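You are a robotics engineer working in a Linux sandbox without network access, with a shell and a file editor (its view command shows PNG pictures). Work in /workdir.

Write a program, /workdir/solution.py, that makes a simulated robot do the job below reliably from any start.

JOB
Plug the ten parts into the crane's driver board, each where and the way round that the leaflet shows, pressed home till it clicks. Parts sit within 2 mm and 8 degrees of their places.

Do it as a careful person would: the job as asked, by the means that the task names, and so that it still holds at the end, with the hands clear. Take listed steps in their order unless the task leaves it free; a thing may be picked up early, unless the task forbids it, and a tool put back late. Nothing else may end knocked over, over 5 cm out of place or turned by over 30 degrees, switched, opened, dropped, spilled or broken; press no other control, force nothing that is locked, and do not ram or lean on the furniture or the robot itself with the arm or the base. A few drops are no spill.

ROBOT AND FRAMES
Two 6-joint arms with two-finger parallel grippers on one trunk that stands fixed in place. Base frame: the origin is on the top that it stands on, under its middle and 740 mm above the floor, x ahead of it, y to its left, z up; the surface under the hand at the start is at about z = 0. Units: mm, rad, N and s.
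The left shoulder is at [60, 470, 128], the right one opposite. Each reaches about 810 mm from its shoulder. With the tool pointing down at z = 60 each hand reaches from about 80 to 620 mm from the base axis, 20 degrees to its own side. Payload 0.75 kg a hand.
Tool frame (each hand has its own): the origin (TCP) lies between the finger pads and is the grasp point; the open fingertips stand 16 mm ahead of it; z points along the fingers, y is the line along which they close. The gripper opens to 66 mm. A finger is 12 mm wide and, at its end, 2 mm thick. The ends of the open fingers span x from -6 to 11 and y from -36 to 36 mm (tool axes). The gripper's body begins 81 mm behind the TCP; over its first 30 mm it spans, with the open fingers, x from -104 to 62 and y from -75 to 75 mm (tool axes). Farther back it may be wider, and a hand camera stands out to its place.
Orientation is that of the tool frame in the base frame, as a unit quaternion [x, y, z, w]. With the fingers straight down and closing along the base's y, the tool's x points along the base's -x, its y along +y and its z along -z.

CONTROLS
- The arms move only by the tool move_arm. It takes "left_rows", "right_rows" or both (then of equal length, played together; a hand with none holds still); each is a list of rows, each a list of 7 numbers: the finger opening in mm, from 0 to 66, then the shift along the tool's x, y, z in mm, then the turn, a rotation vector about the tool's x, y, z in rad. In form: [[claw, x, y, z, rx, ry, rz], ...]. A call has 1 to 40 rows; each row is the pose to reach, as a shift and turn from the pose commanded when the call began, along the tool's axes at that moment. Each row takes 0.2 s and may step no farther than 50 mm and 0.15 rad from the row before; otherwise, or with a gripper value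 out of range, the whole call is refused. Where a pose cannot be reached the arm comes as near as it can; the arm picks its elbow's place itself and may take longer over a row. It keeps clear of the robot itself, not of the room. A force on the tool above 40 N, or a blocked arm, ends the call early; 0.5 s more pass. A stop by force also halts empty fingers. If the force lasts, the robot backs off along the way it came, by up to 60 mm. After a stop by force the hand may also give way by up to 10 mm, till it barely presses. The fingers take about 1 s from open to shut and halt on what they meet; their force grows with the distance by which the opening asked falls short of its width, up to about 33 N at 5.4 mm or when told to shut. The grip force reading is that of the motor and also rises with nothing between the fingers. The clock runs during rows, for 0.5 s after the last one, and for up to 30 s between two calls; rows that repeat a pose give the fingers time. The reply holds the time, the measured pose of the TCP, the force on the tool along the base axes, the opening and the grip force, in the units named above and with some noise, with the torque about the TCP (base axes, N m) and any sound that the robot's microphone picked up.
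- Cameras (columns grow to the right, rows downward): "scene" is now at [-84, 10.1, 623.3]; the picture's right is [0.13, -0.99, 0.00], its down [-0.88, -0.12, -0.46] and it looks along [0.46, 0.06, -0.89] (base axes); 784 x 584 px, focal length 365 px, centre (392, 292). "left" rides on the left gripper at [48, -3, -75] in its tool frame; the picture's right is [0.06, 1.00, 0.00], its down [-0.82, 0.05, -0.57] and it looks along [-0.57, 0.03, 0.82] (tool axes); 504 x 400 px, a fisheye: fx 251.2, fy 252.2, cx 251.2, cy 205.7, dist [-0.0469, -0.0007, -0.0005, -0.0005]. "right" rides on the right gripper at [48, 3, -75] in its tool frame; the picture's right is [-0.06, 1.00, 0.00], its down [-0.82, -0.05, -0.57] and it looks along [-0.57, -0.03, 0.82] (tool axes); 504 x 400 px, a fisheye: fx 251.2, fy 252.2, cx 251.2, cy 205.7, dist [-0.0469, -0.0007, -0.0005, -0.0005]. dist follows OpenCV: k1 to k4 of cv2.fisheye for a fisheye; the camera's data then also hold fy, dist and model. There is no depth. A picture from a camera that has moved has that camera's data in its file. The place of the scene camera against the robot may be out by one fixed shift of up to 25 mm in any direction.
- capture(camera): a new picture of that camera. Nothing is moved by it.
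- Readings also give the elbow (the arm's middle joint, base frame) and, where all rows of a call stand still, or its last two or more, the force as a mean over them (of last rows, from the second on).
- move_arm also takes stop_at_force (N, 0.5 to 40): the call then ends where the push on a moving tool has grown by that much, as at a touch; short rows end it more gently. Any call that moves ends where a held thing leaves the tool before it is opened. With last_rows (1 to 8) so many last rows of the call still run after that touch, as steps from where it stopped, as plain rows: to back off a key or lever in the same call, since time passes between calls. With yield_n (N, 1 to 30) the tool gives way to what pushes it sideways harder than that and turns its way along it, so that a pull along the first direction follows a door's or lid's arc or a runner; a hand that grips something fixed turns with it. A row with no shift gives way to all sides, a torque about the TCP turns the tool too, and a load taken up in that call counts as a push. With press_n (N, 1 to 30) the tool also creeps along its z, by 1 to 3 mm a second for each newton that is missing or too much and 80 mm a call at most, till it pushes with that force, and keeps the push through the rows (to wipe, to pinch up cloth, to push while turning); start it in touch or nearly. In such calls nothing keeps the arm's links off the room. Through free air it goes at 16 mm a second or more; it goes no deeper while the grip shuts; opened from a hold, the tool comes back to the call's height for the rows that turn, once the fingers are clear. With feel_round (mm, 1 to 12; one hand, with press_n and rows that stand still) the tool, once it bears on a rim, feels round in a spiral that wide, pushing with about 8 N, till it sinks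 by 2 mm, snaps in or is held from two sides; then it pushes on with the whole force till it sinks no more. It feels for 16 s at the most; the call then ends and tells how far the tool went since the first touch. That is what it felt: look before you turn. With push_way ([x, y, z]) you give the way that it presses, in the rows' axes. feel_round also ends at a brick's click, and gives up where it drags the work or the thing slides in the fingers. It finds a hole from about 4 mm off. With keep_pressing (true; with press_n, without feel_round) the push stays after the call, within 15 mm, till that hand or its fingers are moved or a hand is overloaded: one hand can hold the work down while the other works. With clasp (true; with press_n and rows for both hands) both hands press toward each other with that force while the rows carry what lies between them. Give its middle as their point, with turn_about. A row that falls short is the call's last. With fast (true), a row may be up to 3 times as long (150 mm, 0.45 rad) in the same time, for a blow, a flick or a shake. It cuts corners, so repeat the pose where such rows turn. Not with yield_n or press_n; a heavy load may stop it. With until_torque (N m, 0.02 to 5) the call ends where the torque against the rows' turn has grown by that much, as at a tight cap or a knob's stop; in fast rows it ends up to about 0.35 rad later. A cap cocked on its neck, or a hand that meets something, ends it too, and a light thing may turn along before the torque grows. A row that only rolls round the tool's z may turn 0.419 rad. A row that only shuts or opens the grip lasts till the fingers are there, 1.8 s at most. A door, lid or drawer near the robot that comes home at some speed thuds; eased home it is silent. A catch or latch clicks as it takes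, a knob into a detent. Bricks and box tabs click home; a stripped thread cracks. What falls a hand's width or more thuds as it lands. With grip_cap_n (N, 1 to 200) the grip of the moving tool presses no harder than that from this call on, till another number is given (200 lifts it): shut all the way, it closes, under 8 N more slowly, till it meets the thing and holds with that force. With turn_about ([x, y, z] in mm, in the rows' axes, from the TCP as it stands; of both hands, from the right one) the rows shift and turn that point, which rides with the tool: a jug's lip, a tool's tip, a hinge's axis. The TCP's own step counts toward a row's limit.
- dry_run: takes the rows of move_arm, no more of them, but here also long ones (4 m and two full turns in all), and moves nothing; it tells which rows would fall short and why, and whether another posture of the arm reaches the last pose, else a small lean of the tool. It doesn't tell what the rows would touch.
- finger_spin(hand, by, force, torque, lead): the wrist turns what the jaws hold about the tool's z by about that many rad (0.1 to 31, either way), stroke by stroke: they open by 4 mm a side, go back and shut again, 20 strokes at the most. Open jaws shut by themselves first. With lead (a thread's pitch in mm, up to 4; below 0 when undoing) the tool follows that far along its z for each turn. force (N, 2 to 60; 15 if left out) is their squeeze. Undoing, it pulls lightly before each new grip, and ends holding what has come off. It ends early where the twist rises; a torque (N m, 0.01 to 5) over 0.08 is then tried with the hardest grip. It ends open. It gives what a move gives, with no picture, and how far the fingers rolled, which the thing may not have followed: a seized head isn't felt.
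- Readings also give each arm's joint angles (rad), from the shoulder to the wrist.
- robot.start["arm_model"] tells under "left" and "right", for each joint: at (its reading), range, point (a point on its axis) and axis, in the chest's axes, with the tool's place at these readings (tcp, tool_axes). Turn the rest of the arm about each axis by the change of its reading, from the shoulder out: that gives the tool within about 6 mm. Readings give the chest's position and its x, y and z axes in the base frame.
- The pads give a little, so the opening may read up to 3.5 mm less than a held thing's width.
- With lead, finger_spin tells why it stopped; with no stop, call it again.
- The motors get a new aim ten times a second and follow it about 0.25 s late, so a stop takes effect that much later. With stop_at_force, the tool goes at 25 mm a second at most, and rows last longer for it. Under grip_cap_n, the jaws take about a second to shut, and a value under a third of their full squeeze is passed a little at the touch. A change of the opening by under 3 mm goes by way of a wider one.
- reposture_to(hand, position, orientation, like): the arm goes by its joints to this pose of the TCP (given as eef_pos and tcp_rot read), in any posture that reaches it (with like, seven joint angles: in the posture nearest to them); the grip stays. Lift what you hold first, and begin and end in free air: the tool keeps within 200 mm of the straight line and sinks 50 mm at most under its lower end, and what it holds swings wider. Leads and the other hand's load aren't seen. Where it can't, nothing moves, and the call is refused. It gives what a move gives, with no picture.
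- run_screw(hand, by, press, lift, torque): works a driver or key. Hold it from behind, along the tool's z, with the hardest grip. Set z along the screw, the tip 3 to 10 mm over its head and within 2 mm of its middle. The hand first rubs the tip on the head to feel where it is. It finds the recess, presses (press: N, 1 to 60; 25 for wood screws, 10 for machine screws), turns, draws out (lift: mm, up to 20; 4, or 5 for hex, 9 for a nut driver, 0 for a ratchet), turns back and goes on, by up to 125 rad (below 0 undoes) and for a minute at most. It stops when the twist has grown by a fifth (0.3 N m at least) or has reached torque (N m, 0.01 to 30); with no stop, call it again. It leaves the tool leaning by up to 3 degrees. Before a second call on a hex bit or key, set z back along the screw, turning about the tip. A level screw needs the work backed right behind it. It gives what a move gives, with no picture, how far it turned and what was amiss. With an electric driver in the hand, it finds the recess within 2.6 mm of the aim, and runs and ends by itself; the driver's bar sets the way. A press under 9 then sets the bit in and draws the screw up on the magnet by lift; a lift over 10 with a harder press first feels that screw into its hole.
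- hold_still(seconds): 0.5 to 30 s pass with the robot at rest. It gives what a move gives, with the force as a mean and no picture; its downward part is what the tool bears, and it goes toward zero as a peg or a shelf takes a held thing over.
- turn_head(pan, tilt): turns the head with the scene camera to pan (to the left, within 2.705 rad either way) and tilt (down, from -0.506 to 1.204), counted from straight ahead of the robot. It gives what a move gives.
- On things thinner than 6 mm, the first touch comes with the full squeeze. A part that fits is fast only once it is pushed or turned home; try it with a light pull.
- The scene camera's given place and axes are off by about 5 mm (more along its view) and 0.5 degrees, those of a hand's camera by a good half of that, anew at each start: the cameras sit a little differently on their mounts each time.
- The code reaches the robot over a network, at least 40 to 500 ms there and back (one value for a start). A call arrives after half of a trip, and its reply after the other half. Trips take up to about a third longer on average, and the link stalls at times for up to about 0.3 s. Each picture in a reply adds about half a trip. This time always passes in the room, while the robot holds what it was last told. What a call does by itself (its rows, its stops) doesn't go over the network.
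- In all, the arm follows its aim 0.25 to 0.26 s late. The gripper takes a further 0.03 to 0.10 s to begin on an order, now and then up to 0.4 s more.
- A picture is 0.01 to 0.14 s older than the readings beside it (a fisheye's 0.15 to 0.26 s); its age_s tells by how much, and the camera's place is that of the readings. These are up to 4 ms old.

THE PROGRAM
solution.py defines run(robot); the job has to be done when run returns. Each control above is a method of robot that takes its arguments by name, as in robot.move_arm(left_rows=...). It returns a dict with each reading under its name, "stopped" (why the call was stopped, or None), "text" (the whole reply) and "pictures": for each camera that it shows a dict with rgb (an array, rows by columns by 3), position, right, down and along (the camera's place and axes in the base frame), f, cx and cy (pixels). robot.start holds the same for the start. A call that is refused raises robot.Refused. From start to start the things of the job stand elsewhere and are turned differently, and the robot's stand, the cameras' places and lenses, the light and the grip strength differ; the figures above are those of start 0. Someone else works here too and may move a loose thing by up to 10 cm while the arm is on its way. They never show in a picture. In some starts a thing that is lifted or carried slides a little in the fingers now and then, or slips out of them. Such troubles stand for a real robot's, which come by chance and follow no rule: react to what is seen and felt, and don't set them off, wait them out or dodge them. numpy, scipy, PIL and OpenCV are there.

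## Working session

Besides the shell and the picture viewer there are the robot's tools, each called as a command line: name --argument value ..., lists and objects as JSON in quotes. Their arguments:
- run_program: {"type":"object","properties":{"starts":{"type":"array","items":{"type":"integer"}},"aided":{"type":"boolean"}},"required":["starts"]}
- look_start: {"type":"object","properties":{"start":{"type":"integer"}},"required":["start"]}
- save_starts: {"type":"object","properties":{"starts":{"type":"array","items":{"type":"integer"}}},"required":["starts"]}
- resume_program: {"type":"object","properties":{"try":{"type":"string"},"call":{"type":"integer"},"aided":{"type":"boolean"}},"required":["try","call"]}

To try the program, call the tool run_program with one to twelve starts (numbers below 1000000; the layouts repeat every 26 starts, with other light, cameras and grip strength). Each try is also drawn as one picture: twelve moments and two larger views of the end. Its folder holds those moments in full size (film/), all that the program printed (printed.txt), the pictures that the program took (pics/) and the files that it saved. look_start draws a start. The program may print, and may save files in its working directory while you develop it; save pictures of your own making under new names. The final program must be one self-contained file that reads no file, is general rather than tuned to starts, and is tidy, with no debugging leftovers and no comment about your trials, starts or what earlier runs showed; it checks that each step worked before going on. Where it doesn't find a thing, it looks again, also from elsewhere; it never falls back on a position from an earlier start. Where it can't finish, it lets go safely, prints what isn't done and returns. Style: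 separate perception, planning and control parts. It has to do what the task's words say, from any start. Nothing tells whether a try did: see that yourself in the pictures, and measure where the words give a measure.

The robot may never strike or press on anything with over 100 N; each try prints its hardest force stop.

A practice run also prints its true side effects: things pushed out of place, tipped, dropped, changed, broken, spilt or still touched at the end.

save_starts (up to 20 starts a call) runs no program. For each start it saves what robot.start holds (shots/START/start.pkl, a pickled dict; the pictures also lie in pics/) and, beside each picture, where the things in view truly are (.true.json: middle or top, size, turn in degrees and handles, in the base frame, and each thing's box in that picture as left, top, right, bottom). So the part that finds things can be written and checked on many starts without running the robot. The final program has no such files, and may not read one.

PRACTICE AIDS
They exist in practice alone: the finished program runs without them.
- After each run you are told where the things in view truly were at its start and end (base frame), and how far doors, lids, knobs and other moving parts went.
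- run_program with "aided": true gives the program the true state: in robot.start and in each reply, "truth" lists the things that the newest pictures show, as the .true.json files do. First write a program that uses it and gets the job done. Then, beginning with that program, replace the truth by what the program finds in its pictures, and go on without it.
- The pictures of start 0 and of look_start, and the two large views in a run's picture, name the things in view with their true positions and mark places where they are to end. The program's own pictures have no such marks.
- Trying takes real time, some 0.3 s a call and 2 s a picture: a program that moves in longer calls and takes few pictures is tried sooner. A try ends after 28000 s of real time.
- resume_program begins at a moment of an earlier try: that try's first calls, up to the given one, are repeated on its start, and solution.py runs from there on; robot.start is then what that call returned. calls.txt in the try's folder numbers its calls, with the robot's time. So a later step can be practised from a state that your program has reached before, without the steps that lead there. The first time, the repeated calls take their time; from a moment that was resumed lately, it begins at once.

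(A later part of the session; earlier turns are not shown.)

run_program --starts '[29,30,41,42,44,1,6,21,22,23,24,25]'

```text
start 29: the program ran to its end; ended at 1224 s after 772 calls; force stops 0; side effects: none; picture: runs/019_start29/film.png
truly, at the start (base frame, mm): processor module middle [184.0, -63.0, 9.0], turned 47.0 degrees; amplifier module middle [250.0, -282.0, 11.0], turned -92.0 degrees; amplifier module middle [478.0, -50.0, 12.0], turned -92.0 degrees; display module middle [194.0, -138.0, 8.0], turned -33.0 degrees; plug-in relay middle [327.0, -93.0, 20.0], turned 160.0 degrees; plug-in relay middle [396.0, -1.0, 16.0], turned 176.0 degrees; flat fuse middle [254.0, -14.0, 7.0], turned -158.0 degrees; short terminal plug middle [452.0, -269.0, 7.0], turned -102.0 degrees; long terminal plug middle [387.0, -156.0, 17.0], turned 171.0 degrees; speed knob middle [479.0, -127.0, 11.0], turned -179.0 degrees; socketed circuit board middle [360.0, 125.0, 17.0], turned -90.0 degrees; antistatic parts board middle [360.0, -135.0, 6.0], turned -90.0 degrees; blue club t-shirt middle [305.0, -415.0, 31.0], its own corners (two of the hem, then the upper outer ends) [[301.0, -411.0, 31.0], [307.0, -429.0, 1.0], [326.0, -358.0, 1.0], [361.0, -509.0, 1.0]], the middle of its top edge [373.0, -420.0, 2.0], 19% lying open; leaflet middle [622.0, 88.0, 133.0], turned -87.0 degrees
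truly, at the end (base frame, mm): processor module middle [332.0, 186.0, 29.0], turned -90.0 degrees; amplifier module middle [332.0, 103.0, 32.0], turned -90.0 degrees; amplifier module middle [332.0, 137.0, 32.0], turned -90.0 degrees; display module middle [360.0, 59.0, 28.0], turned -90.0 degrees; plug-in relay middle [396.0, 99.0, 34.0], turned -90.0 degrees; plug-in relay middle [396.0, 131.0, 34.0], turned -90.0 degrees; flat fuse middle [402.0, 167.0, 30.0], turned 90.0 degrees; short terminal plug middle [402.0, 201.0, 31.0], turned 90.0 degrees; long terminal plug middle [404.0, 57.0, 31.0], turned -90.0 degrees; speed knob middle [318.0, 57.0, 34.0], turned -119.0 degrees; blue club t-shirt middle [305.0, -415.0, 31.0], its own corners (two of the hem, then the upper outer ends) [[301.0, -411.0, 31.0], [307.0, -429.0, 1.0], [326.0, -358.0, 1.0], [361.0, -509.0, 1.0]], the middle of its top edge [373.0, -420.0, 2.0], 19% lying open; socketed circuit board middle [360.0, 125.0, 17.0], turned -90.0 degrees; antistatic parts board middle [359.0, -136.0, 6.0], turned -90.0 degrees; yellow duster middle [285.0, 658.0, 16.0], its own corners [[377.0, 755.0, 18.0], [365.0, 699.0, 16.0], [195.0, 579.0, 1.0], [239.0, 732.0, 1.0]], 33% lying open; blue bench towel middle [145.0, 690.0, 16.0], its own corners [[126.0, 685.0, 1.0], [77.0, 613.0, 2.0], [191.0, 600.0, 1.0], [194.0, 841.0, 1.0]], 39% lying open; leaflet middle [622.0, 88.0, 133.0], turned -87.0 degrees
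seated 10 cpu 75

start 30: the program ran to its end; ended at 781 s after 514 calls; force stops 0; side effects: none; picture: runs/019_start30/film.png
truly, at the start (base frame, mm): processor module middle [77.0, -27.0, 9.0], turned -75.0 degrees; amplifier module middle [278.0, -170.0, 9.0], turned 129.0 degrees; amplifier module middle [383.0, -88.0, 18.0], turned 129.0 degrees; display module middle [244.0, 37.0, 14.0], turned -106.0 degrees; plug-in relay middle [264.0, -22.0, 20.0], turned -172.0 degrees; plug-in relay middle [409.0, 35.0, 20.0], turned -113.0 degrees; flat fuse middle [438.0, -52.0, 3.0], turned -117.0 degrees; short terminal plug middle [438.0, 188.0, 11.0], turned -100.0 degrees; long terminal plug middle [416.0, -160.0, 14.0], turned -64.0 degrees; speed knob middle [239.0, 87.0, 12.0], turned 83.0 degrees; blue club t-shirt middle [255.0, -315.0, 31.0], its own corners (two of the hem, then the upper outer ends) [[251.0, -311.0, 31.0], [257.0, -329.0, 1.0], [276.0, -258.0, 1.0], [311.0, -409.0, 1.0]], the middle of its top edge [323.0, -320.0, 2.0], 19% lying open; socketed circuit board middle [310.0, 225.0, 17.0], turned -90.0 degrees; antistatic parts board middle [310.0, -35.0, 6.0], turned -90.0 degrees; leaflet middle [577.0, 77.0, 133.0], turned -91.0 degrees
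truly, at the end (base frame, mm): processor module middle [282.0, 286.0, 29.0], turned -90.0 degrees; amplifier module middle [282.0, 203.0, 32.0], turned -90.0 degrees; amplifier module middle [282.0, 237.0, 32.0], turned -90.0 degrees; display module middle [310.0, 159.0, 28.0], turned -90.0 degrees; plug-in relay middle [346.0, 199.0, 34.0], turned -90.0 degrees; plug-in relay middle [346.0, 231.0, 34.0], turned -90.0 degrees; flat fuse middle [352.0, 267.0, 30.0], turned 89.0 degrees; short terminal plug middle [352.0, 301.0, 31.0], turned -91.0 degrees; long terminal plug middle [354.0, 157.0, 31.0], turned 90.0 degrees; speed knob middle [268.0, 157.0, 34.0], turned 115.0 degrees; blue club t-shirt middle [255.0, -315.0, 31.0], its own corners (two of the hem, then the upper outer ends) [[251.0, -311.0, 31.0], [257.0, -329.0, 1.0], [276.0, -258.0, 1.0], [311.0, -409.0, 1.0]], the middle of its top edge [323.0, -320.0, 2.0], 19% lying open; socketed circuit board middle [310.0, 225.0, 17.0], turned -90.0 degrees; antistatic parts board middle [310.0, -34.0, 6.0], turned -90.0 degrees; yellow duster middle [235.0, 758.0, 16.0], its own corners [[327.0, 855.0, 18.0], [315.0, 799.0, 16.0], [145.0, 679.0, 1.0], [189.0, 832.0, 1.0]], 33% lying open; leaflet middle [577.0, 77.0, 133.0], turned -91.0 degrees
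FUSE: the flat fuse does not sit in the fingers as it should
seated 10 cpu 65

start 41: the program ran to its end; ended at 862 s after 587 calls; force stops 0; side effects: none; picture: runs/019_start41/film.png
truly, at the start (base frame, mm): processor module middle [223.0, 53.0, 15.0], turned -21.0 degrees; amplifier module middle [181.0, -104.0, 12.0], turned -22.0 degrees; amplifier module middle [307.0, -158.0, 15.0], turned -55.0 degrees; display module middle [341.0, 49.0, 14.0], turned 69.0 degrees; plug-in relay middle [428.0, 122.0, 14.0], turned -135.0 degrees; plug-in relay middle [207.0, -12.0, 20.0], turned -110.0 degrees; flat fuse middle [89.0, -79.0, 3.0], turned -117.0 degrees; short terminal plug middle [416.0, 4.0, 17.0], turned 160.0 degrees; long terminal plug middle [434.0, -130.0, 13.0], turned 150.0 degrees; speed knob middle [225.0, -183.0, 8.0], turned 110.0 degrees; socketed circuit board middle [310.0, 225.0, 17.0], turned -90.0 degrees; antistatic parts board middle [310.0, -35.0, 6.0], turned -90.0 degrees; leaflet middle [558.0, 179.0, 133.0], turned -89.0 degrees; blue club t-shirt middle [255.0, -315.0, 31.0], its own corners (two of the hem, then the upper outer ends) [[251.0, -311.0, 31.0], [257.0, -329.0, 1.0], [276.0, -258.0, 1.0], [311.0, -409.0, 1.0]], the middle of its top edge [324.0, -319.0, 2.0], 19% lying open
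truly, at the end (base frame, mm): processor module middle [282.0, 286.0, 29.0], turned -90.0 degrees; amplifier module middle [282.0, 203.0, 32.0], turned -91.0 degrees; amplifier module middle [282.0, 237.0, 32.0], turned -90.0 degrees; display module middle [310.0, 159.0, 28.0], turned -90.0 degrees; plug-in relay middle [346.0, 231.0, 34.0], turned -90.0 degrees; plug-in relay middle [346.0, 199.0, 34.0], turned -90.0 degrees; flat fuse middle [352.0, 267.0, 30.0], turned 91.0 degrees; short terminal plug middle [352.0, 301.0, 31.0], turned 90.0 degrees; long terminal plug middle [354.0, 157.0, 31.0], turned -90.0 degrees; speed knob middle [272.0, 16.0, 16.0], turned -58.0 degrees; blue club t-shirt middle [255.0, -315.0, 31.0], its own corners (two of the hem, then the upper outer ends) [[251.0, -311.0, 31.0], [257.0, -329.0, 1.0], [276.0, -258.0, 1.0], [311.0, -409.0, 1.0]], the middle of its top edge [324.0, -319.0, 2.0], 19% lying open; socketed circuit board middle [310.0, 225.0, 17.0], turned -90.0 degrees; leaflet middle [567.0, 188.0, 133.0], turned -88.0 degrees; antistatic parts board middle [310.0, -35.0, 6.0], turned -90.0 degrees; yellow duster middle [235.0, 758.0, 16.0], its own corners [[326.0, 855.0, 18.0], [314.0, 799.0, 16.0], [144.0, 679.0, 1.0], [189.0, 832.0, 1.0]], 33% lying open
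SPEED: the speed knob does not sit in the fingers as it should
SPEED: no hand can get at the speed knob
SPEED: the speed knob is no longer where it was seen
SPEED: the speed knob is not square in the fingers, which are 0 mm apart
Not done: no speed knob is plugged into SPEED.
seated 9 cpu 61

start 42: the program ran to its end; ended at 1139 s after 644 calls; force stops 0; side effects: none; picture: runs/019_start42/film.png
truly, at the start (base frame, mm): processor module middle [475.0, -111.0, 14.0], turned 0.0 degrees; amplifier module middle [216.0, -48.0, 12.0], turned 31.0 degrees; amplifier module middle [230.0, 29.0, 12.0], turned 147.0 degrees; display module middle [241.0, -111.0, 11.0], turned 61.0 degrees; plug-in relay middle [436.0, -213.0, 14.0], turned 127.0 degrees; plug-in relay middle [629.0, -107.0, 14.0], turned -171.0 degrees; flat fuse middle [313.0, -111.0, 9.0], turned -79.0 degrees; short terminal plug middle [345.0, -108.0, 17.0], turned 115.0 degrees; long terminal plug middle [155.0, -130.0, 11.0], turned 154.0 degrees; speed knob middle [472.0, 143.0, 8.0], turned 99.0 degrees; blue club t-shirt middle [305.0, -315.0, 31.0], its own corners (two of the hem, then the upper outer ends) [[301.0, -311.0, 31.0], [307.0, -329.0, 1.0], [326.0, -258.0, 1.0], [361.0, -409.0, 1.0]], the middle of its top edge [373.0, -320.0, 2.0], 19% lying open; socketed circuit board middle [360.0, 225.0, 17.0], turned -90.0 degrees; antistatic parts board middle [360.0, -35.0, 6.0], turned -90.0 degrees; leaflet middle [606.0, 164.0, 133.0], turned -93.0 degrees
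truly, at the end (base frame, mm): processor module middle [332.0, 286.0, 29.0], turned -90.0 degrees; amplifier module middle [332.0, 203.0, 32.0], turned -90.0 degrees; amplifier module middle [332.0, 237.0, 32.0], turned -91.0 degrees; display module middle [360.0, 159.0, 28.0], turned -90.0 degrees; plug-in relay middle [396.0, 199.0, 34.0], turned -90.0 degrees; plug-in relay middle [396.0, 231.0, 34.0], turned -90.0 degrees; flat fuse middle [402.0, 267.0, 30.0], turned 89.0 degrees; short terminal plug middle [402.0, 301.0, 31.0], turned -90.0 degrees; long terminal plug middle [404.0, 157.0, 31.0], turned -90.0 degrees; speed knob middle [318.0, 157.0, 34.0], turned 129.0 degrees; blue club t-shirt middle [305.0, -315.0, 31.0], its own corners (two of the hem, then the upper outer ends) [[301.0, -311.0, 31.0], [307.0, -329.0, 1.0], [326.0, -258.0, 1.0], [361.0, -409.0, 1.0]], the middle of its top edge [373.0, -320.0, 2.0], 19% lying open; socketed circuit board middle [360.0, 225.0, 17.0], turned -90.0 degrees; leaflet middle [606.0, 164.0, 133.0], turned -93.0 degrees; antistatic parts board middle [365.0, -35.0, 6.0], turned -90.0 degrees; yellow duster middle [285.0, 758.0, 16.0], its own corners [[377.0, 855.0, 18.0], [365.0, 799.0, 16.0], [195.0, 679.0, 1.0], [239.0, 832.0, 1.0]], 33% lying open
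HOIST: the amplifier module is not where it was
seated 10 cpu 77

start 44: the program ran to its end; ended at 866 s after 634 calls; force stops 0; side effects: none; picture: runs/019_start44/film.png
truly, at the start (base frame, mm): processor module middle [317.0, -39.0, 15.0], turned 76.0 degrees; amplifier module middle [210.0, 84.0, 12.0], turned 73.0 degrees; amplifier module middle [226.0, -152.0, 12.0], turned 160.0 degrees; display module middle [323.0, -100.0, 14.0], turned -66.0 degrees; plug-in relay middle [214.0, -9.0, 14.0], turned 97.0 degrees; plug-in relay middle [271.0, -48.0, 20.0], turned -80.0 degrees; flat fuse middle [386.0, -29.0, 9.0], turned 150.0 degrees; short terminal plug middle [220.0, 32.0, 11.0], turned -101.0 degrees; long terminal plug middle [435.0, -163.0, 14.0], turned -96.0 degrees; speed knob middle [454.0, -76.0, 14.0], turned 5.0 degrees; socketed circuit board middle [360.0, 225.0, 17.0], turned -90.0 degrees; antistatic parts board middle [360.0, -35.0, 6.0], turned -90.0 degrees; blue club t-shirt middle [305.0, -315.0, 31.0], its own corners (two of the hem, then the upper outer ends) [[301.0, -311.0, 31.0], [307.0, -329.0, 1.0], [326.0, -258.0, 1.0], [361.0, -409.0, 1.0]], the middle of its top edge [374.0, -319.0, 2.0], 19% lying open; leaflet middle [613.0, 74.0, 133.0], turned -94.0 degrees
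truly, at the end (base frame, mm): processor module middle [332.0, 286.0, 29.0], turned -90.0 degrees; amplifier module middle [332.0, 203.0, 32.0], turned -90.0 degrees; amplifier module middle [332.0, 237.0, 32.0], turned -90.0 degrees; display module middle [360.0, 159.0, 28.0], turned -90.0 degrees; plug-in relay middle [396.0, 231.0, 34.0], turned 90.0 degrees; plug-in relay middle [396.0, 199.0, 34.0], turned -90.0 degrees; flat fuse middle [402.0, 267.0, 30.0], turned 91.0 degrees; short terminal plug middle [402.0, 301.0, 31.0], turned -90.0 degrees; long terminal plug middle [404.0, 157.0, 31.0], turned -90.0 degrees; speed knob middle [318.0, 157.0, 34.0], turned -27.0 degrees; blue club t-shirt middle [305.0, -315.0, 31.0], its own corners (two of the hem, then the upper outer ends) [[301.0, -311.0, 31.0], [307.0, -329.0, 1.0], [326.0, -258.0, 1.0], [361.0, -409.0, 1.0]], the middle of its top edge [374.0, -319.0, 2.0], 19% lying open; socketed circuit board middle [360.0, 225.0, 17.0], turned -90.0 degrees; antistatic parts board middle [360.0, -35.0, 6.0], turned -90.0 degrees; yellow duster middle [285.0, 758.0, 16.0], its own corners [[376.0, 855.0, 18.0], [364.0, 799.0, 16.0], [194.0, 679.0, 1.0], [239.0, 832.0, 1.0]], 33% lying open; leaflet middle [613.0, 74.0, 133.0], turned -94.0 degrees
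K1: the plug-in relay is no longer where it was seen
seated 10 cpu 69

start 1: the program ran to its end; ended at 785 s after 489 calls; force stops 0; side effects: none; picture: runs/019_start1/film.png
truly, at the start (base frame, mm): processor module middle [166.0, -77.0, 9.0], turned -85.0 degrees; amplifier module middle [442.0, -111.0, 12.0], turned 64.0 degrees; amplifier module middle [388.0, -128.0, 18.0], turned 5.0 degrees; display module middle [174.0, 4.0, 8.0], turned 77.0 degrees; plug-in relay middle [258.0, -207.0, 14.0], turned 162.0 degrees; plug-in relay middle [434.0, 56.0, 14.0], turned 33.0 degrees; flat fuse middle [390.0, 32.0, 9.0], turned 100.0 degrees; short terminal plug middle [266.0, 26.0, 17.0], turned -25.0 degrees; long terminal plug middle [403.0, -188.0, 11.0], turned 135.0 degrees; speed knob middle [323.0, 40.0, 14.0], turned 176.0 degrees; blue club t-shirt middle [255.0, -315.0, 31.0], its own corners (two of the hem, then the upper outer ends) [[251.0, -311.0, 31.0], [257.0, -329.0, 1.0], [276.0, -258.0, 1.0], [311.0, -409.0, 1.0]], the middle of its top edge [324.0, -319.0, 2.0], 19% lying open; socketed circuit board middle [310.0, 225.0, 17.0], turned -90.0 degrees; antistatic parts board middle [310.0, -35.0, 6.0], turned -90.0 degrees; leaflet middle [572.0, 136.0, 133.0], turned -91.0 degrees
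truly, at the end (base frame, mm): processor module middle [282.0, 286.0, 29.0], turned -90.0 degrees; amplifier module middle [282.0, 203.0, 32.0], turned -90.0 degrees; amplifier module middle [282.0, 237.0, 32.0], turned -90.0 degrees; display module middle [310.0, 159.0, 28.0], turned -90.0 degrees; plug-in relay middle [346.0, 199.0, 34.0], turned -90.0 degrees; plug-in relay middle [346.0, 231.0, 34.0], turned 90.0 degrees; flat fuse middle [352.0, 267.0, 30.0], turned 91.0 degrees; short terminal plug middle [352.0, 301.0, 31.0], turned 90.0 degrees; long terminal plug middle [354.0, 157.0, 31.0], turned -90.0 degrees; speed knob middle [268.0, 157.0, 34.0], turned -159.0 degrees; blue club t-shirt middle [255.0, -315.0, 31.0], its own corners (two of the hem, then the upper outer ends) [[251.0, -311.0, 31.0], [257.0, -329.0, 1.0], [276.0, -258.0, 1.0], [311.0, -409.0, 1.0]], the middle of its top edge [324.0, -319.0, 2.0], 19% lying open; socketed circuit board middle [310.0, 225.0, 17.0], turned -90.0 degrees; leaflet middle [572.0, 136.0, 133.0], turned -91.0 degrees; antistatic parts board middle [310.0, -35.0, 6.0], turned -90.0 degrees; yellow duster middle [235.0, 758.0, 16.0], its own corners [[326.0, 855.0, 18.0], [314.0, 799.0, 16.0], [144.0, 679.0, 1.0], [189.0, 832.0, 1.0]], 33% lying open
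seated 10 cpu 51

start 6: the program ran to its end; ended at 750 s after 529 calls; force stops 0; side effects: none; picture: runs/019_start6/film.png
truly, at the start (base frame, mm): processor module middle [247.0, -44.0, 15.0], turned -111.0 degrees; amplifier module middle [373.0, -132.0, 18.0], turned -84.0 degrees; amplifier module middle [149.0, -119.0, 12.0], turned -113.0 degrees; display module middle [442.0, -44.0, 14.0], turned 82.0 degrees; plug-in relay middle [314.0, -148.0, 20.0], turned 56.0 degrees; plug-in relay middle [393.0, -194.0, 14.0], turned 51.0 degrees; flat fuse middle [488.0, 38.0, 3.0], turned -114.0 degrees; short terminal plug middle [310.0, 44.0, 17.0], turned 85.0 degrees; long terminal plug middle [310.0, -29.0, 17.0], turned 159.0 degrees; speed knob middle [245.0, 59.0, 14.0], turned 113.0 degrees; socketed circuit board middle [360.0, 225.0, 17.0], turned -90.0 degrees; antistatic parts board middle [350.0, -36.0, 6.0], turned -90.0 degrees; blue club t-shirt middle [305.0, -315.0, 31.0], its own corners (two of the hem, then the upper outer ends) [[301.0, -311.0, 31.0], [307.0, -329.0, 1.0], [326.0, -258.0, 1.0], [361.0, -409.0, 1.0]], the middle of its top edge [373.0, -320.0, 2.0], 19% lying open; leaflet middle [628.0, 128.0, 133.0], turned -90.0 degrees
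truly, at the end (base frame, mm): processor module middle [331.0, 286.0, 29.0], turned -90.0 degrees; amplifier module middle [331.0, 237.0, 32.0], turned -90.0 degrees; amplifier module middle [331.0, 203.0, 32.0], turned -91.0 degrees; display module middle [359.0, 159.0, 28.0], turned -90.0 degrees; plug-in relay middle [395.0, 199.0, 34.0], turned -90.0 degrees; plug-in relay middle [395.0, 231.0, 34.0], turned -90.0 degrees; flat fuse middle [401.0, 267.0, 30.0], turned 90.0 degrees; short terminal plug middle [401.0, 301.0, 31.0], turned 90.0 degrees; long terminal plug middle [403.0, 157.0, 31.0], turned 90.0 degrees; speed knob middle [317.0, 157.0, 34.0], turned 144.0 degrees; blue club t-shirt middle [305.0, -315.0, 31.0], its own corners (two of the hem, then the upper outer ends) [[301.0, -311.0, 31.0], [307.0, -329.0, 1.0], [326.0, -258.0, 1.0], [361.0, -409.0, 1.0]], the middle of its top edge [373.0, -320.0, 2.0], 19% lying open; socketed circuit board middle [359.0, 225.0, 17.0], turned -90.0 degrees; antistatic parts board middle [350.0, -36.0, 6.0], turned -90.0 degrees; yellow duster middle [285.0, 758.0, 16.0], its own corners [[377.0, 855.0, 18.0], [365.0, 799.0, 16.0], [195.0, 679.0, 1.0], [239.0, 832.0, 1.0]], 33% lying open; leaflet middle [628.0, 128.0, 133.0], turned -90.0 degrees
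SLEW: the amplifier module is not where it was
seated 10 cpu 57

start 21: the program ran to its end; ended at 1134 s after 753 calls; force stops 0; side effects: none; picture: runs/019_start21/film.png
truly, at the start (base frame, mm): processor module middle [335.0, -160.0, 15.0], turned -5.0 degrees; amplifier module middle [384.0, -81.0, 18.0], turned 159.0 degrees; amplifier module middle [234.0, -94.0, 12.0], turned 175.0 degrees; display module middle [204.0, -228.0, 8.0], turned 147.0 degrees; plug-in relay middle [452.0, -52.0, 20.0], turned -21.0 degrees; plug-in relay middle [440.0, -201.0, 20.0], turned -159.0 degrees; flat fuse middle [483.0, -140.0, 3.0], turned 25.0 degrees; short terminal plug middle [326.0, -314.0, 11.0], turned -139.0 degrees; long terminal plug middle [266.0, -280.0, 11.0], turned -164.0 degrees; speed knob middle [497.0, -267.0, 8.0], turned 29.0 degrees; socketed circuit board middle [360.0, 125.0, 17.0], turned -90.0 degrees; antistatic parts board middle [360.0, -135.0, 6.0], turned -90.0 degrees; blue club t-shirt middle [305.0, -415.0, 31.0], its own corners (two of the hem, then the upper outer ends) [[301.0, -411.0, 31.0], [307.0, -429.0, 1.0], [326.0, -358.0, 1.0], [361.0, -509.0, 1.0]], the middle of its top edge [374.0, -419.0, 2.0], 19% lying open; leaflet middle [616.0, 38.0, 133.0], turned -88.0 degrees
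truly, at the end (base frame, mm): processor module middle [332.0, 186.0, 29.0], turned -90.0 degrees; amplifier module middle [332.0, 137.0, 32.0], turned -90.0 degrees; amplifier module middle [332.0, 103.0, 32.0], turned -90.0 degrees; display module middle [360.0, 59.0, 28.0], turned -90.0 degrees; plug-in relay middle [396.0, 99.0, 34.0], turned 90.0 degrees; plug-in relay middle [396.0, 131.0, 34.0], turned -90.0 degrees; flat fuse middle [484.0, -140.0, 3.0], turned 23.0 degrees; short terminal plug middle [402.0, 201.0, 31.0], turned -90.0 degrees; long terminal plug middle [404.0, 57.0, 31.0], turned -90.0 degrees; speed knob middle [318.0, 57.0, 34.0], turned 116.0 degrees; blue club t-shirt middle [305.0, -415.0, 31.0], its own corners (two of the hem, then the upper outer ends) [[301.0, -411.0, 31.0], [307.0, -429.0, 1.0], [326.0, -358.0, 1.0], [361.0, -509.0, 1.0]], the middle of its top edge [374.0, -419.0, 2.0], 19% lying open; socketed circuit board middle [360.0, 125.0, 17.0], turned -90.0 degrees; antistatic parts board middle [363.0, -133.0, 6.0], turned -90.0 degrees; yellow duster middle [285.0, 658.0, 16.0], its own corners [[376.0, 755.0, 18.0], [364.0, 699.0, 16.0], [195.0, 579.0, 1.0], [239.0, 732.0, 1.0]], 33% lying open; blue bench towel middle [145.0, 690.0, 16.0], its own corners [[125.0, 685.0, 1.0], [77.0, 613.0, 2.0], [191.0, 600.0, 1.0], [194.0, 841.0, 1.0]], 39% lying open
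SLEW: the amplifier module is no longer where it was seen
FUSE: the fingers do not get down beside the flat fuse
FUSE: the fingers do not get down beside the flat fuse
FUSE: the fingers do not get down beside the flat fuse
FUSE: the fingers do not get down beside the flat fuse
Not done: no flat fuse is plugged into FUSE.
seated 9 cpu 78

start 22: the program ran to its end; ended at 710 s after 534 calls; force stops 0; side effects: none; picture: runs/019_start22/film.png
truly, at the start (base frame, mm): processor module middle [219.0, -30.0, 9.0], turned 2.0 degrees; amplifier module middle [379.0, -116.0, 18.0], turned 69.0 degrees; amplifier module middle [327.0, -208.0, 12.0], turned 177.0 degrees; display module middle [323.0, 46.0, 14.0], turned -75.0 degrees; plug-in relay middle [302.0, -145.0, 20.0], turned 122.0 degrees; plug-in relay middle [264.0, -184.0, 14.0], turned 10.0 degrees; flat fuse middle [248.0, 96.0, 3.0], turned -87.0 degrees; short terminal plug middle [234.0, 9.0, 11.0], turned -148.0 degrees; long terminal plug middle [331.0, -94.0, 17.0], turned -82.0 degrees; speed knob middle [486.0, 177.0, 8.0], turned -165.0 degrees; socketed circuit board middle [360.0, 225.0, 17.0], turned -90.0 degrees; antistatic parts board middle [360.0, -35.0, 6.0], turned -90.0 degrees; blue club t-shirt middle [305.0, -315.0, 31.0], its own corners (two of the hem, then the upper outer ends) [[301.0, -311.0, 31.0], [307.0, -329.0, 1.0], [326.0, -258.0, 1.0], [361.0, -409.0, 1.0]], the middle of its top edge [373.0, -320.0, 2.0], 19% lying open; leaflet middle [622.0, 157.0, 133.0], turned -92.0 degrees
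truly, at the end (base frame, mm): processor module middle [332.0, 286.0, 29.0], turned -90.0 degrees; amplifier module middle [332.0, 237.0, 32.0], turned -90.0 degrees; amplifier module middle [332.0, 203.0, 32.0], turned -90.0 degrees; display module middle [360.0, 159.0, 28.0], turned -90.0 degrees; plug-in relay middle [396.0, 199.0, 34.0], turned -90.0 degrees; plug-in relay middle [396.0, 231.0, 34.0], turned -90.0 degrees; flat fuse middle [402.0, 267.0, 30.0], turned 90.0 degrees; short terminal plug middle [402.0, 301.0, 31.0], turned -89.0 degrees; long terminal plug middle [404.0, 157.0, 31.0], turned 90.0 degrees; speed knob middle [318.0, 157.0, 34.0], turned -134.0 degrees; blue club t-shirt middle [298.0, -318.0, 28.0], its own corners (two of the hem, then the upper outer ends) [[295.0, -315.0, 30.0], [307.0, -329.0, 2.0], [326.0, -258.0, 1.0], [361.0, -410.0, 1.0]], the middle of its top edge [372.0, -321.0, 2.0], 21% lying open; socketed circuit board middle [360.0, 225.0, 17.0], turned -90.0 degrees; antistatic parts board middle [360.0, -35.0, 6.0], turned -90.0 degrees; leaflet middle [622.0, 157.0, 133.0], turned -92.0 degrees; yellow duster middle [285.0, 758.0, 16.0], its own corners [[377.0, 855.0, 18.0], [365.0, 799.0, 16.0], [195.0, 679.0, 1.0], [239.0, 832.0, 1.0]], 33% lying open
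K1: the plug-in relay is no longer where it was seen
seated 10 cpu 55

start 23: the program ran to its end; ended at 899 s after 526 calls; force stops 0; side effects: none; picture: runs/019_start23/film.png
truly, at the start (base frame, mm): processor module middle [138.0, -128.0, 9.0], turned -115.0 degrees; amplifier module middle [268.0, 92.0, 9.0], turned -1.0 degrees; amplifier module middle [343.0, -139.0, 18.0], turned -5.0 degrees; display module middle [170.0, 16.0, 8.0], turned 24.0 degrees; plug-in relay middle [213.0, -128.0, 20.0], turned 130.0 degrees; plug-in relay middle [87.0, 62.0, 14.0], turned -135.0 degrees; flat fuse middle [288.0, -142.0, 9.0], turned 165.0 degrees; short terminal plug middle [385.0, -158.0, 11.0], turned -85.0 degrees; long terminal plug middle [422.0, 119.0, 11.0], turned -151.0 degrees; speed knob middle [317.0, 4.0, 14.0], turned 114.0 degrees; socketed circuit board middle [310.0, 225.0, 17.0], turned -90.0 degrees; blue club t-shirt middle [255.0, -315.0, 31.0], its own corners (two of the hem, then the upper outer ends) [[251.0, -311.0, 31.0], [257.0, -329.0, 1.0], [276.0, -258.0, 1.0], [311.0, -409.0, 1.0]], the middle of its top edge [324.0, -319.0, 2.0], 19% lying open; antistatic parts board middle [310.0, -35.0, 6.0], turned -90.0 degrees; leaflet middle [566.0, 116.0, 133.0], turned -92.0 degrees
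truly, at the end (base frame, mm): processor module middle [282.0, 286.0, 29.0], turned -90.0 degrees; amplifier module middle [282.0, 203.0, 32.0], turned -90.0 degrees; amplifier module middle [282.0, 237.0, 32.0], turned -90.0 degrees; display module middle [310.0, 159.0, 28.0], turned -90.0 degrees; plug-in relay middle [346.0, 231.0, 34.0], turned 90.0 degrees; plug-in relay middle [346.0, 199.0, 34.0], turned -90.0 degrees; flat fuse middle [352.0, 267.0, 30.0], turned 92.0 degrees; short terminal plug middle [352.0, 301.0, 31.0], turned 90.0 degrees; long terminal plug middle [354.0, 157.0, 31.0], turned -90.0 degrees; speed knob middle [268.0, 157.0, 34.0], turned 130.0 degrees; blue club t-shirt middle [255.0, -315.0, 31.0], its own corners (two of the hem, then the upper outer ends) [[251.0, -311.0, 31.0], [257.0, -329.0, 1.0], [276.0, -258.0, 1.0], [311.0, -409.0, 1.0]], the middle of its top edge [324.0, -319.0, 2.0], 19% lying open; socketed circuit board middle [310.0, 225.0, 17.0], turned -90.0 degrees; antistatic parts board middle [310.0, -35.0, 6.0], turned -90.0 degrees; leaflet middle [566.0, 116.0, 133.0], turned -92.0 degrees; yellow duster middle [235.0, 758.0, 16.0], its own corners [[326.0, 855.0, 18.0], [314.0, 799.0, 16.0], [144.0, 679.0, 1.0], [189.0, 832.0, 1.0]], 33% lying open
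seated 10 cpu 61

start 24: the program ran to its end; ended at 988 s after 709 calls; force stops 0; side effects: none; picture: runs/019_start24/film.png
truly, at the start (base frame, mm): processor module middle [286.0, -291.0, 9.0], turned -159.0 degrees; amplifier module middle [153.0, -230.0, 12.0], turned 110.0 degrees; amplifier module middle [393.0, -283.0, 12.0], turned -140.0 degrees; display module middle [364.0, -131.0, 14.0], turned 16.0 degrees; plug-in relay middle [233.0, -179.0, 7.0], turned -106.0 degrees; plug-in relay middle [113.0, -143.0, 14.0], turned 49.0 degrees; flat fuse middle [178.0, -93.0, 3.0], turned 52.0 degrees; short terminal plug middle [469.0, 29.0, 11.0], turned 138.0 degrees; long terminal plug middle [301.0, -32.0, 17.0], turned 39.0 degrees; speed knob middle [532.0, -258.0, 8.0], turned -152.0 degrees; blue club t-shirt middle [305.0, -415.0, 31.0], its own corners (two of the hem, then the upper outer ends) [[301.0, -411.0, 31.0], [307.0, -429.0, 1.0], [326.0, -358.0, 1.0], [361.0, -509.0, 1.0]], the middle of its top edge [373.0, -420.0, 2.0], 19% lying open; yellow duster middle [285.0, 658.0, 16.0], its own corners [[377.0, 755.0, 18.0], [365.0, 699.0, 16.0], [195.0, 579.0, 1.0], [239.0, 732.0, 1.0]], 33% lying open; antistatic parts board middle [360.0, -135.0, 6.0], turned -90.0 degrees; blue bench towel middle [145.0, 690.0, 16.0], its own corners [[126.0, 685.0, 1.0], [77.0, 613.0, 2.0], [191.0, 600.0, 1.0], [194.0, 841.0, 1.0]], 39% lying open; socketed circuit board middle [360.0, 125.0, 17.0], turned -90.0 degrees; leaflet middle [617.0, -9.0, 133.0], turned -94.0 degrees
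truly, at the end (base frame, mm): processor module middle [332.0, 186.0, 29.0], turned -90.0 degrees; amplifier module middle [332.0, 103.0, 32.0], turned -90.0 degrees; amplifier module middle [332.0, 137.0, 32.0], turned -91.0 degrees; display module middle [360.0, 59.0, 28.0], turned -90.0 degrees; plug-in relay middle [396.0, 131.0, 34.0], turned -90.0 degrees; plug-in relay middle [396.0, 99.0, 34.0], turned 90.0 degrees; flat fuse middle [402.0, 167.0, 30.0], turned 90.0 degrees; short terminal plug middle [402.0, 201.0, 31.0], turned 89.0 degrees; long terminal plug middle [404.0, 57.0, 31.0], turned 90.0 degrees; speed knob middle [318.0, 57.0, 34.0], turned -121.0 degrees; blue club t-shirt middle [305.0, -415.0, 31.0], its own corners (two of the hem, then the upper outer ends) [[301.0, -411.0, 31.0], [307.0, -429.0, 1.0], [326.0, -358.0, 1.0], [361.0, -509.0, 1.0]], the middle of its top edge [373.0, -420.0, 2.0], 19% lying open; socketed circuit board middle [360.0, 125.0, 17.0], turned -90.0 degrees; antistatic parts board middle [360.0, -135.0, 6.0], turned -90.0 degrees; yellow duster middle [285.0, 658.0, 16.0], its own corners [[377.0, 755.0, 18.0], [365.0, 699.0, 16.0], [195.0, 579.0, 1.0], [239.0, 732.0, 1.0]], 33% lying open; blue bench towel middle [145.0, 690.0, 16.0], its own corners [[126.0, 685.0, 1.0], [77.0, 613.0, 2.0], [191.0, 600.0, 1.0], [194.0, 841.0, 1.0]], 39% lying open
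FUSE: the flat fuse is no longer where it was seen
K1: the plug-in relay is no longer where it was seen
seated 10 cpu 70

start 25: the program ran to its end; ended at 771 s after 544 calls; force stops 0; side effects: none; picture: runs/019_start25/film.png
truly, at the start (base frame, mm): processor module middle [296.0, -207.0, 9.0], turned -2.0 degrees; amplifier module middle [363.0, 46.0, 18.0], turned -12.0 degrees; amplifier module middle [212.0, 18.0, 12.0], turned -144.0 degrees; display module middle [392.0, -46.0, 14.0], turned 174.0 degrees; plug-in relay middle [252.0, -106.0, 20.0], turned -111.0 degrees; plug-in relay middle [447.0, -35.0, 20.0], turned 78.0 degrees; flat fuse middle [184.0, 67.0, 3.0], turned 133.0 degrees; short terminal plug middle [365.0, -181.0, 11.0], turned 92.0 degrees; long terminal plug middle [504.0, -158.0, 11.0], turned -22.0 degrees; speed knob middle [407.0, 7.0, 14.0], turned -25.0 degrees; socketed circuit board middle [360.0, 225.0, 17.0], turned -90.0 degrees; antistatic parts board middle [360.0, -35.0, 6.0], turned -90.0 degrees; blue club t-shirt middle [305.0, -315.0, 31.0], its own corners (two of the hem, then the upper outer ends) [[301.0, -311.0, 31.0], [307.0, -329.0, 1.0], [326.0, -258.0, 1.0], [361.0, -409.0, 1.0]], the middle of its top edge [373.0, -320.0, 2.0], 19% lying open; leaflet middle [625.0, 93.0, 133.0], turned -88.0 degrees
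truly, at the end (base frame, mm): processor module middle [332.0, 286.0, 29.0], turned -90.0 degrees; amplifier module middle [332.0, 203.0, 32.0], turned -90.0 degrees; amplifier module middle [332.0, 237.0, 32.0], turned -91.0 degrees; display module middle [360.0, 159.0, 28.0], turned -90.0 degrees; plug-in relay middle [396.0, 199.0, 34.0], turned 90.0 degrees; plug-in relay middle [396.0, 231.0, 34.0], turned -90.0 degrees; flat fuse middle [402.0, 267.0, 30.0], turned 90.0 degrees; short terminal plug middle [402.0, 301.0, 31.0], turned 90.0 degrees; long terminal plug middle [404.0, 157.0, 31.0], turned 90.0 degrees; speed knob middle [318.0, 157.0, 34.0], turned 96.0 degrees; blue club t-shirt middle [305.0, -315.0, 31.0], its own corners (two of the hem, then the upper outer ends) [[301.0, -311.0, 31.0], [307.0, -329.0, 1.0], [326.0, -258.0, 1.0], [361.0, -409.0, 1.0]], the middle of its top edge [373.0, -320.0, 2.0], 19% lying open; socketed circuit board middle [360.0, 225.0, 17.0], turned -90.0 degrees; antistatic parts board middle [360.0, -35.0, 6.0], turned -90.0 degrees; yellow duster middle [285.0, 758.0, 16.0], its own corners [[377.0, 855.0, 18.0], [365.0, 799.0, 16.0], [195.0, 679.0, 1.0], [239.0, 832.0, 1.0]], 33% lying open; leaflet middle [625.0, 93.0, 133.0], turned -88.0 degrees
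HOIST: the amplifier module is not home
seated 10 cpu 66
```

```bash
cd /workdir; grep -n '=====\|PRINT' runs/019_start41/trace.txt | cut -c1-120; awk '/===== SPEED/,0' runs/019_start41/trace.txt | grep -v 'glide\|lower' | cut -c1-170
```

```text
17:36 76s ===== CPU cpu 6
53:77 128s ===== SLEW cpu 13
91:128 201s ===== HOIST cpu 18
140:190 278s ===== display cpu 23
164:220 324s ===== FUSE cpu 29
212:280 419s ===== 5 V cpu 33
240:314 468s ===== SERVOS cpu 37
282:368 548s ===== K1 cpu 42
305:397 586s ===== K2 cpu 45
347:440 638s ===== SPEED cpu 48
373:477 707s PRINT SPEED: the speed knob does not sit in the fingers as it should
393:519 762s PRINT SPEED: no hand can get at the speed knob
406:547 801s PRINT SPEED: the speed knob is no longer where it was seen
426:584 854s PRINT SPEED: the speed knob is not square in the fingers, which are 0 mm apart
427:587 862s PRINT Not done: no speed knob is plugged into SPEED.
440 638s ===== SPEED cpu 48
446 647s examine speed knob right [236 -174 8.0] [228 -177 9.4] [0.00 0.00 -1.00] 0.69 0.15
446 647s plan right [270 20.0 15.3] [0.00 1.00 0.00] w 19 along [0.00 -0.77 0.64] [0.26 -0.72 -0.64]
448 655s hover [-0.78 1.14 0.06] 0.11 1.39
453 662s at grasp [-0.01 -0.20 -0.32] 0.22
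455 663s   readings 1.33 1.33 1.38
455 663s held 17.9 [0.46 0.16 0.01]
461 678s put [0.21 1.63 3.4]
468 693s examine speed knob left [270 20.0 15.3] [272 22.6 16.2] [1.00 -0.00 -0.00] 1.03 0.23
468 693s plan left [270 20.0 13.9] [-0.00 0.00 1.00] w 19 along [-0.64 0.00 -0.77] [-0.66 -0.40 -0.64]
470 700s hover [0.61 0.37 0.04] 1.16 0.35
475 706s at grasp [0.21 -0.64 0.24] -0.26
477 707s   readings 0.20 0.20 0.65
477 707s held 17.8 None
477 707s PRINT SPEED: the speed knob does not sit in the fingers as it should
484 716s put [0.24 -0.64 -0.21]
489 723s dry 1 [179 105 193] every row is in reach
490 723s dry 1 [179 105 193] every row is in reach
493 728s dry 1 [287 392 150] every row is in reach
497 734s dry 1 [214 -108 83] every row is in reach
498 734s dry 1 [214 -108 83] every row is in reach
500 738s examine speed knob right [208 -110 8.0] [206 -134 10.3] [-0.00 0.92 0.40] -0.21 17.8
501 738s dry 1 [287 -349 201] every row is in reach
505 745s dry 1 [213 74 80] every row is in reach
506 745s dry 1 [213 74 80] every row is in reach
509 748s dry 1 [213 75 80] every row is in reach
510 748s dry 1 [213 75 80] every row is in reach
512 751s examine speed knob left [212 74 8.0] [204 90 9.3] [1.00 -0.00 0.00] 0.04 1.60
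513 751s dry 1 [478 110 193] every row is in reach
519 762s examine speed knob left [466 110 8.0] [477 113 9.1] [1.00 0.00 -0.00] 0.63 0.11
519 762s PRINT SPEED: no hand can get at the speed knob
524 769s dry 1 [179 105 193] every row is in reach
525 769s dry 1 [179 105 193] every row is in reach
528 773s dry 1 [211 72 80] every row is in reach
529 773s dry 1 [211 72 80] every row is in reach
532 776s dry 1 [211 73 80] every row is in reach
533 776s dry 1 [211 73 80] every row is in reach
535 779s examine speed knob left [210 72 8.0] [200 85 9.6] [1.00 0.00 -0.00] -0.08 11.2
536 779s dry 1 [325 111 193] every row is in reach
543 793s examine speed knob right [466 -12.0 8.0] [481 -22.6 11.9] [-0.02 0.90 0.43] 0.52 0.01
545 798s examine speed knob right [481 -22.6 11.9] [474 -23.2 11.7] [-0.01 0.93 -0.37] 0.46 0.10
545 798s plan right [332 34.0 15.3] [0.00 1.00 0.00] w 19 along [-0.00 -0.89 -0.45] [0.75 0.07 -0.66]
547 801s hover [-3.8 1.52 -0.09] 0.19 0.03
547 801s PRINT SPEED: the speed knob is no longer where it was seen
552 807s dry 1 [179 105 193] every row is in reach
553 807s dry 1 [179 105 193] every row is in reach
556 811s dry 1 [325 111 193] every row is in reach
559 814s dry 1 [213 74 80] every row is in reach
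560 814s dry 1 [213 74 80] every row is in reach
563 816s dry 1 [213 75 80] every row is in reach
564 816s dry 1 [213 75 80] every row is in reach
566 820s examine speed knob left [212 74 8.0] [206 94 6.2] [0.99 0.01 -0.10] 0.10 0.06
567 820s dry 1 [287 392 150] every row is in reach
572 830s examine speed knob right [468 -8.0 8.0] [483 -22.2 8.4] [0.02 0.92 -0.40] 0.58 0.04
574 834s examine speed knob right [483 -22.2 8.4] [480 -22.5 10.5] [0.02 0.93 0.36] 0.57 0.01
576 839s examine speed knob right [480 -22.5 10.5] [476 -22.4 9.2] [1.00 -0.00 0.00] 0.48 0.08
576 839s plan right [332 34.0 13.9] [-0.00 0.00 1.00] w 19 along [-0.77 0.18 -0.62] [0.61 0.19 -0.77]
578 846s hover [0.54 1.08 0.00] 0.34 0.29
583 853s at grasp [0.93 -1.10 -0.24] 0.91
584 854s PRINT SPEED: the speed knob is not square in the fingers, which are 0 mm apart
587 862s PRINT Not done: no speed knob is plugged into SPEED.
587 862s end cpu 61
```

```bash
cd /workdir && awk '/===== FUSE/,/===== 5 V/' runs/019_start21/trace.txt | grep -v 'glide' | cut -c1-130
```

```text
330 508s ===== FUSE cpu 47
336 519s examine flat fuse right [468 -150 8.0] [470 -147 3.3] [0.00 1.00 -0.00] 1.07 0.16
336 519s plan right [314 -74 8.3] [0.00 1.00 0.00] w 19 along [0.00 -1.00 -0.00] [0.00 0.00 -1.00]
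338 526s hover [-0.05 0.10 0.00] 0.04 0.99
341 531s     lower 5 [0.31 0.62 6.6] [0.45 -0.50 -0.10] [0.00 7.0 -10.0 3.0 5.0 -1.00] [0.00 19.0 3.0 1.00 1.00 -2.00]
342 532s     lower 2.50 [0.30 0.49 5.7] [0.36 -0.44 -0.10] [0.00 11.0 -10.0 2.00 4.0 -2.00] [0.00 17.0 4.0 -0.00 -5.0 -1.00]
343 534s     lower -3 [0.50 0.69 5.6] [0.36 -0.44 -0.10] [0.00 11.0 -10.0 1.00 6.0 -3.0] [0.00 31.0 6.0 -0.00 -13.0 -1.00]
344 535s     lower -6 [0.50 0.69 5.5] [0.36 -0.44 -0.10] [0.00 11.0 -10.0 1.00 9.0 -4.0] [0.00 38.0 5.0 -0.00 -14.0 -1.00]
345 537s     lower -9 [0.70 0.89 5.4] [0.36 -0.44 -0.10] [0.00 11.0 -10.0 -0.00 12.0 -5.0] [0.00 42.0 7.0 -0.00 -19.0 -1.00]
345 537s at grasp [0.49 0.85 -5.4] 5.4
345 537s PRINT FUSE: the fingers do not get down beside the flat fuse
353 552s examine flat fuse right [468 -150 8.0] [469 -147 3.5] [0.00 1.00 -0.00] 1.04 0.17
353 552s plan right [316 -74 8.3] [0.00 1.00 0.00] w 19 along [0.00 -1.00 -0.00] [0.00 0.00 -1.00]
355 557s hover [0.41 0.00 -0.01] 0.16 1.12
358 562s     lower 5 [-1.25 -0.55 5.1] [0.08 0.00 -0.01] [0.00 3.0 -2.00 1.00 -6.0 -3.0] [0.00 23.0 -3.0 0.00 8.0 -1.00]
359 563s     lower 2.50 [-0.39 -0.21 5.2] [0.21 -0.21 0.09] [0.00 7.0 -2.00 1.00 -10.0 -2.00] [0.00 18.0 -3.0 -1.00 -4.0 1.00]
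360 564s     lower -3 [-0.14 0.10 5.2] [0.24 -0.37 0.10] [0.00 7.0 -2.00 1.00 -10.0 -1.00] [-0.00 32.0 -4.0 2.00 -11.0 -1.00]
361 566s     lower -6 [0.19 0.29 5.2] [0.18 -0.47 0.09] [0.00 7.0 -2.00 0.00 -9.0 0.00] [-1.00 36.0 -3.0 2.00 -17.0 -1.00]
362 568s     lower -9 [0.62 0.74 5.1] [0.37 -0.60 0.10] [0.00 7.0 -2.00 -0.00 -6.0 2.00] [-1.00 43.0 -4.0 -1.00 -16.0 1.00]
362 568s at grasp [-0.41 -0.68 -5.1] 5.1
362 568s PRINT FUSE: the fingers do not get down beside the flat fuse
370 582s examine flat fuse right [468 -150 8.0] [469 -147 3.3] [0.00 1.00 -0.00] 1.05 0.17
370 582s plan right [314 -74 8.3] [0.00 1.00 0.00] w 19 along [-0.00 -0.89 0.45] [0.18 -0.41 -0.89]
372 587s hover [0.58 0.19 -0.01] 0.31 0.37
375 592s     lower 5 [-1.26 -1.22 5.5] [-0.07 0.08 0.14] [-2.00 11.0 -18.0 -0.00 4.0 0.00] [-0.00 20.0 0.00 -4.0 -1.00 4.0]
376 593s     lower 2.50 [-0.45 -0.71 5.4] [0.11 -0.21 -0.13] [-2.00 15.0 -18.0 0.00 -1.00 0.00] [-0.00 16.0 3.0 -0.00 -8.0 2.00]
377 594s     lower -3 [0.65 0.01 5.4] [0.15 -0.50 0.03] [-2.00 14.0 -18.0 2.00 1.00 -0.00] [-1.00 30.0 5.0 3.0 -13.0 4.0]
378 596s     lower -6 [0.65 0.01 5.3] [0.15 -0.50 0.04] [-2.00 14.0 -18.0 3.0 2.00 -1.00] [-1.00 36.0 5.0 1.00 -14.0 6.0]
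379 598s     lower -9 [0.98 0.29 5.2] [-0.04 -0.48 0.27] [-2.00 14.0 -18.0 5.0 5.0 1.00] [-2.00 39.0 9.0 3.0 -22.0 9.0]
379 598s at grasp [2.40 -0.88 -4.5] 5.2
379 598s PRINT FUSE: the fingers do not get down beside the flat fuse
387 612s examine flat fuse right [468 -150 8.0] [470 -146 2.90] [0.00 1.00 -0.00] 1.03 0.16
387 612s plan right [318 -72 8.3] [0.00 1.00 0.00] w 19 along [-0.00 -0.89 0.45] [0.18 -0.42 -0.89]
389 619s hover [-0.07 0.30 0.03] 0.11 1.01
392 624s     lower 5 [-0.32 -0.61 6.4] [-0.10 -0.27 -0.41] [-0.00 8.0 -8.0 -4.0 4.0 -2.00] [-1.00 16.0 9.0 -0.00 -6.0 -1.00]
393 625s     lower 2.50 [-0.24 -0.37 6.4] [-0.43 -0.42 -0.05] [-0.00 12.0 -8.0 -4.0 -0.00 -1.00] [-3.0 17.0 9.0 7.0 -7.0 -3.0]
394 627s     lower -3 [0.01 -0.18 6.2] [-0.64 -0.79 0.37] [-0.00 12.0 -8.0 -4.0 -1.00 3.0] [-6.0 35.0 2.00 8.0 -7.0 -0.00]
395 629s     lower -6 [0.52 0.01 6.2] [-0.70 -1.19 0.20] [-0.00 12.0 -8.0 -2.00 0.00 5.0] [-7.0 38.0 1.00 4.0 -16.0 5.0]
396 631s     lower -9 [0.58 0.08 6.2] [-0.86 -1.39 0.26] [-0.00 12.0 -8.0 -1.00 2.00 7.0] [-9.0 43.0 -0.00 5.0 -18.0 7.0]
396 631s at grasp [-2.60 0.30 -5.6] 6.2
396 631s PRINT FUSE: the fingers do not get down beside the flat fuse
398 634s ===== 5 V cpu 54
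```

```bash
cd /workdir && ./py dev/ev.py 019_start41:440-480 019_start21:330-340; cat dev/ev.py | head -50; python3 - <<'E'
import cv2,glob,numpy as np
print(glob.glob('/workdir/runs/019_start41/pics/*')[:3])
E
```

```text
from exp import *
from viz import *
import glob,functools
@functools.lru_cache(3)
def rawpics(run):
    out={};f=open(f'/workdir/runs/{run}/log.pkl','rb')
    while True:
        try: e=pickle.load(f)
        except Exception: return out
        if e['call']=='capture': out[e['n']]=(list(e['reply']['pictures'].values())[0],e['reply'].get('truth'))
@functools.lru_cache(40)
def events(run):
    out=[];f=open(f'/workdir/runs/{run}/events.pkl','rb')
    while True:
        try: out.append(pickle.load(f))
        except Exception: return out
def pic(run,n):
    d=dict(rawpics(run)[n][0]); d['rgb']=cv2.imdecode(d['rgb'],1); E=[e for e in events(run) if e['tag']=='look' and e['n']==n]
    if not E: return Picture(d,white_balance(d))
    e=E[0]; p=Picture(d,e['gains']); p.pose=e['pose']; p.hidden=finger_mask(p,e['mount'],e['w']); p.n=n; p.mount=e['mount']; p.w=e['w']; p.truth=rawpics(run)[n][1]; return p
def benchof(run,n=1e9):
    F=sorted(glob.glob(f'/workdir/runs/{run}/state_*.pkl'),key=lambda f:int(f.split('_')[-1][:-4])); F=[f for f in F if int(f.split('_')[-1][:-4])>n][:1] or F[-1:]
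    st=pickle.load(open(F[0],'rb')); b=Bench(); vars(b).update(st['bench']); return b
def show(run,e,size=230,dots=True):
    k=KN[e['kind']]; out=[]
    for n in e.get('views',[e['look']])[:2]:
        p=pic(run,n); v=PartView(p,e.get('mount',p.pose),k,k.middle(e['part']),8); out.append(overlay(v,e['part'] if dots else None,size,f"{run[-3:]} {n} {e['tag']}"))
    return out
if __name__=='__main__':
    ims=[]
    for arg in sys.argv[1:]:
        run,ns=arg.split(':'); 
        for r in ns.split(','):
            a,b=(r.split('-')*2)[:2]
            for e in events(run):
                if 'part' in e and int(a)<=e['n']<=int(b): ims+=show(run,e)
    mont(ims[:36],6,'/tmp/a.png')
['/workdir/runs/019_start41/pics/321_left.json', '/workdir/runs/019_start41/pics/390_left.json', '/workdir/runs/019_start41/pics/610_left.json']
```

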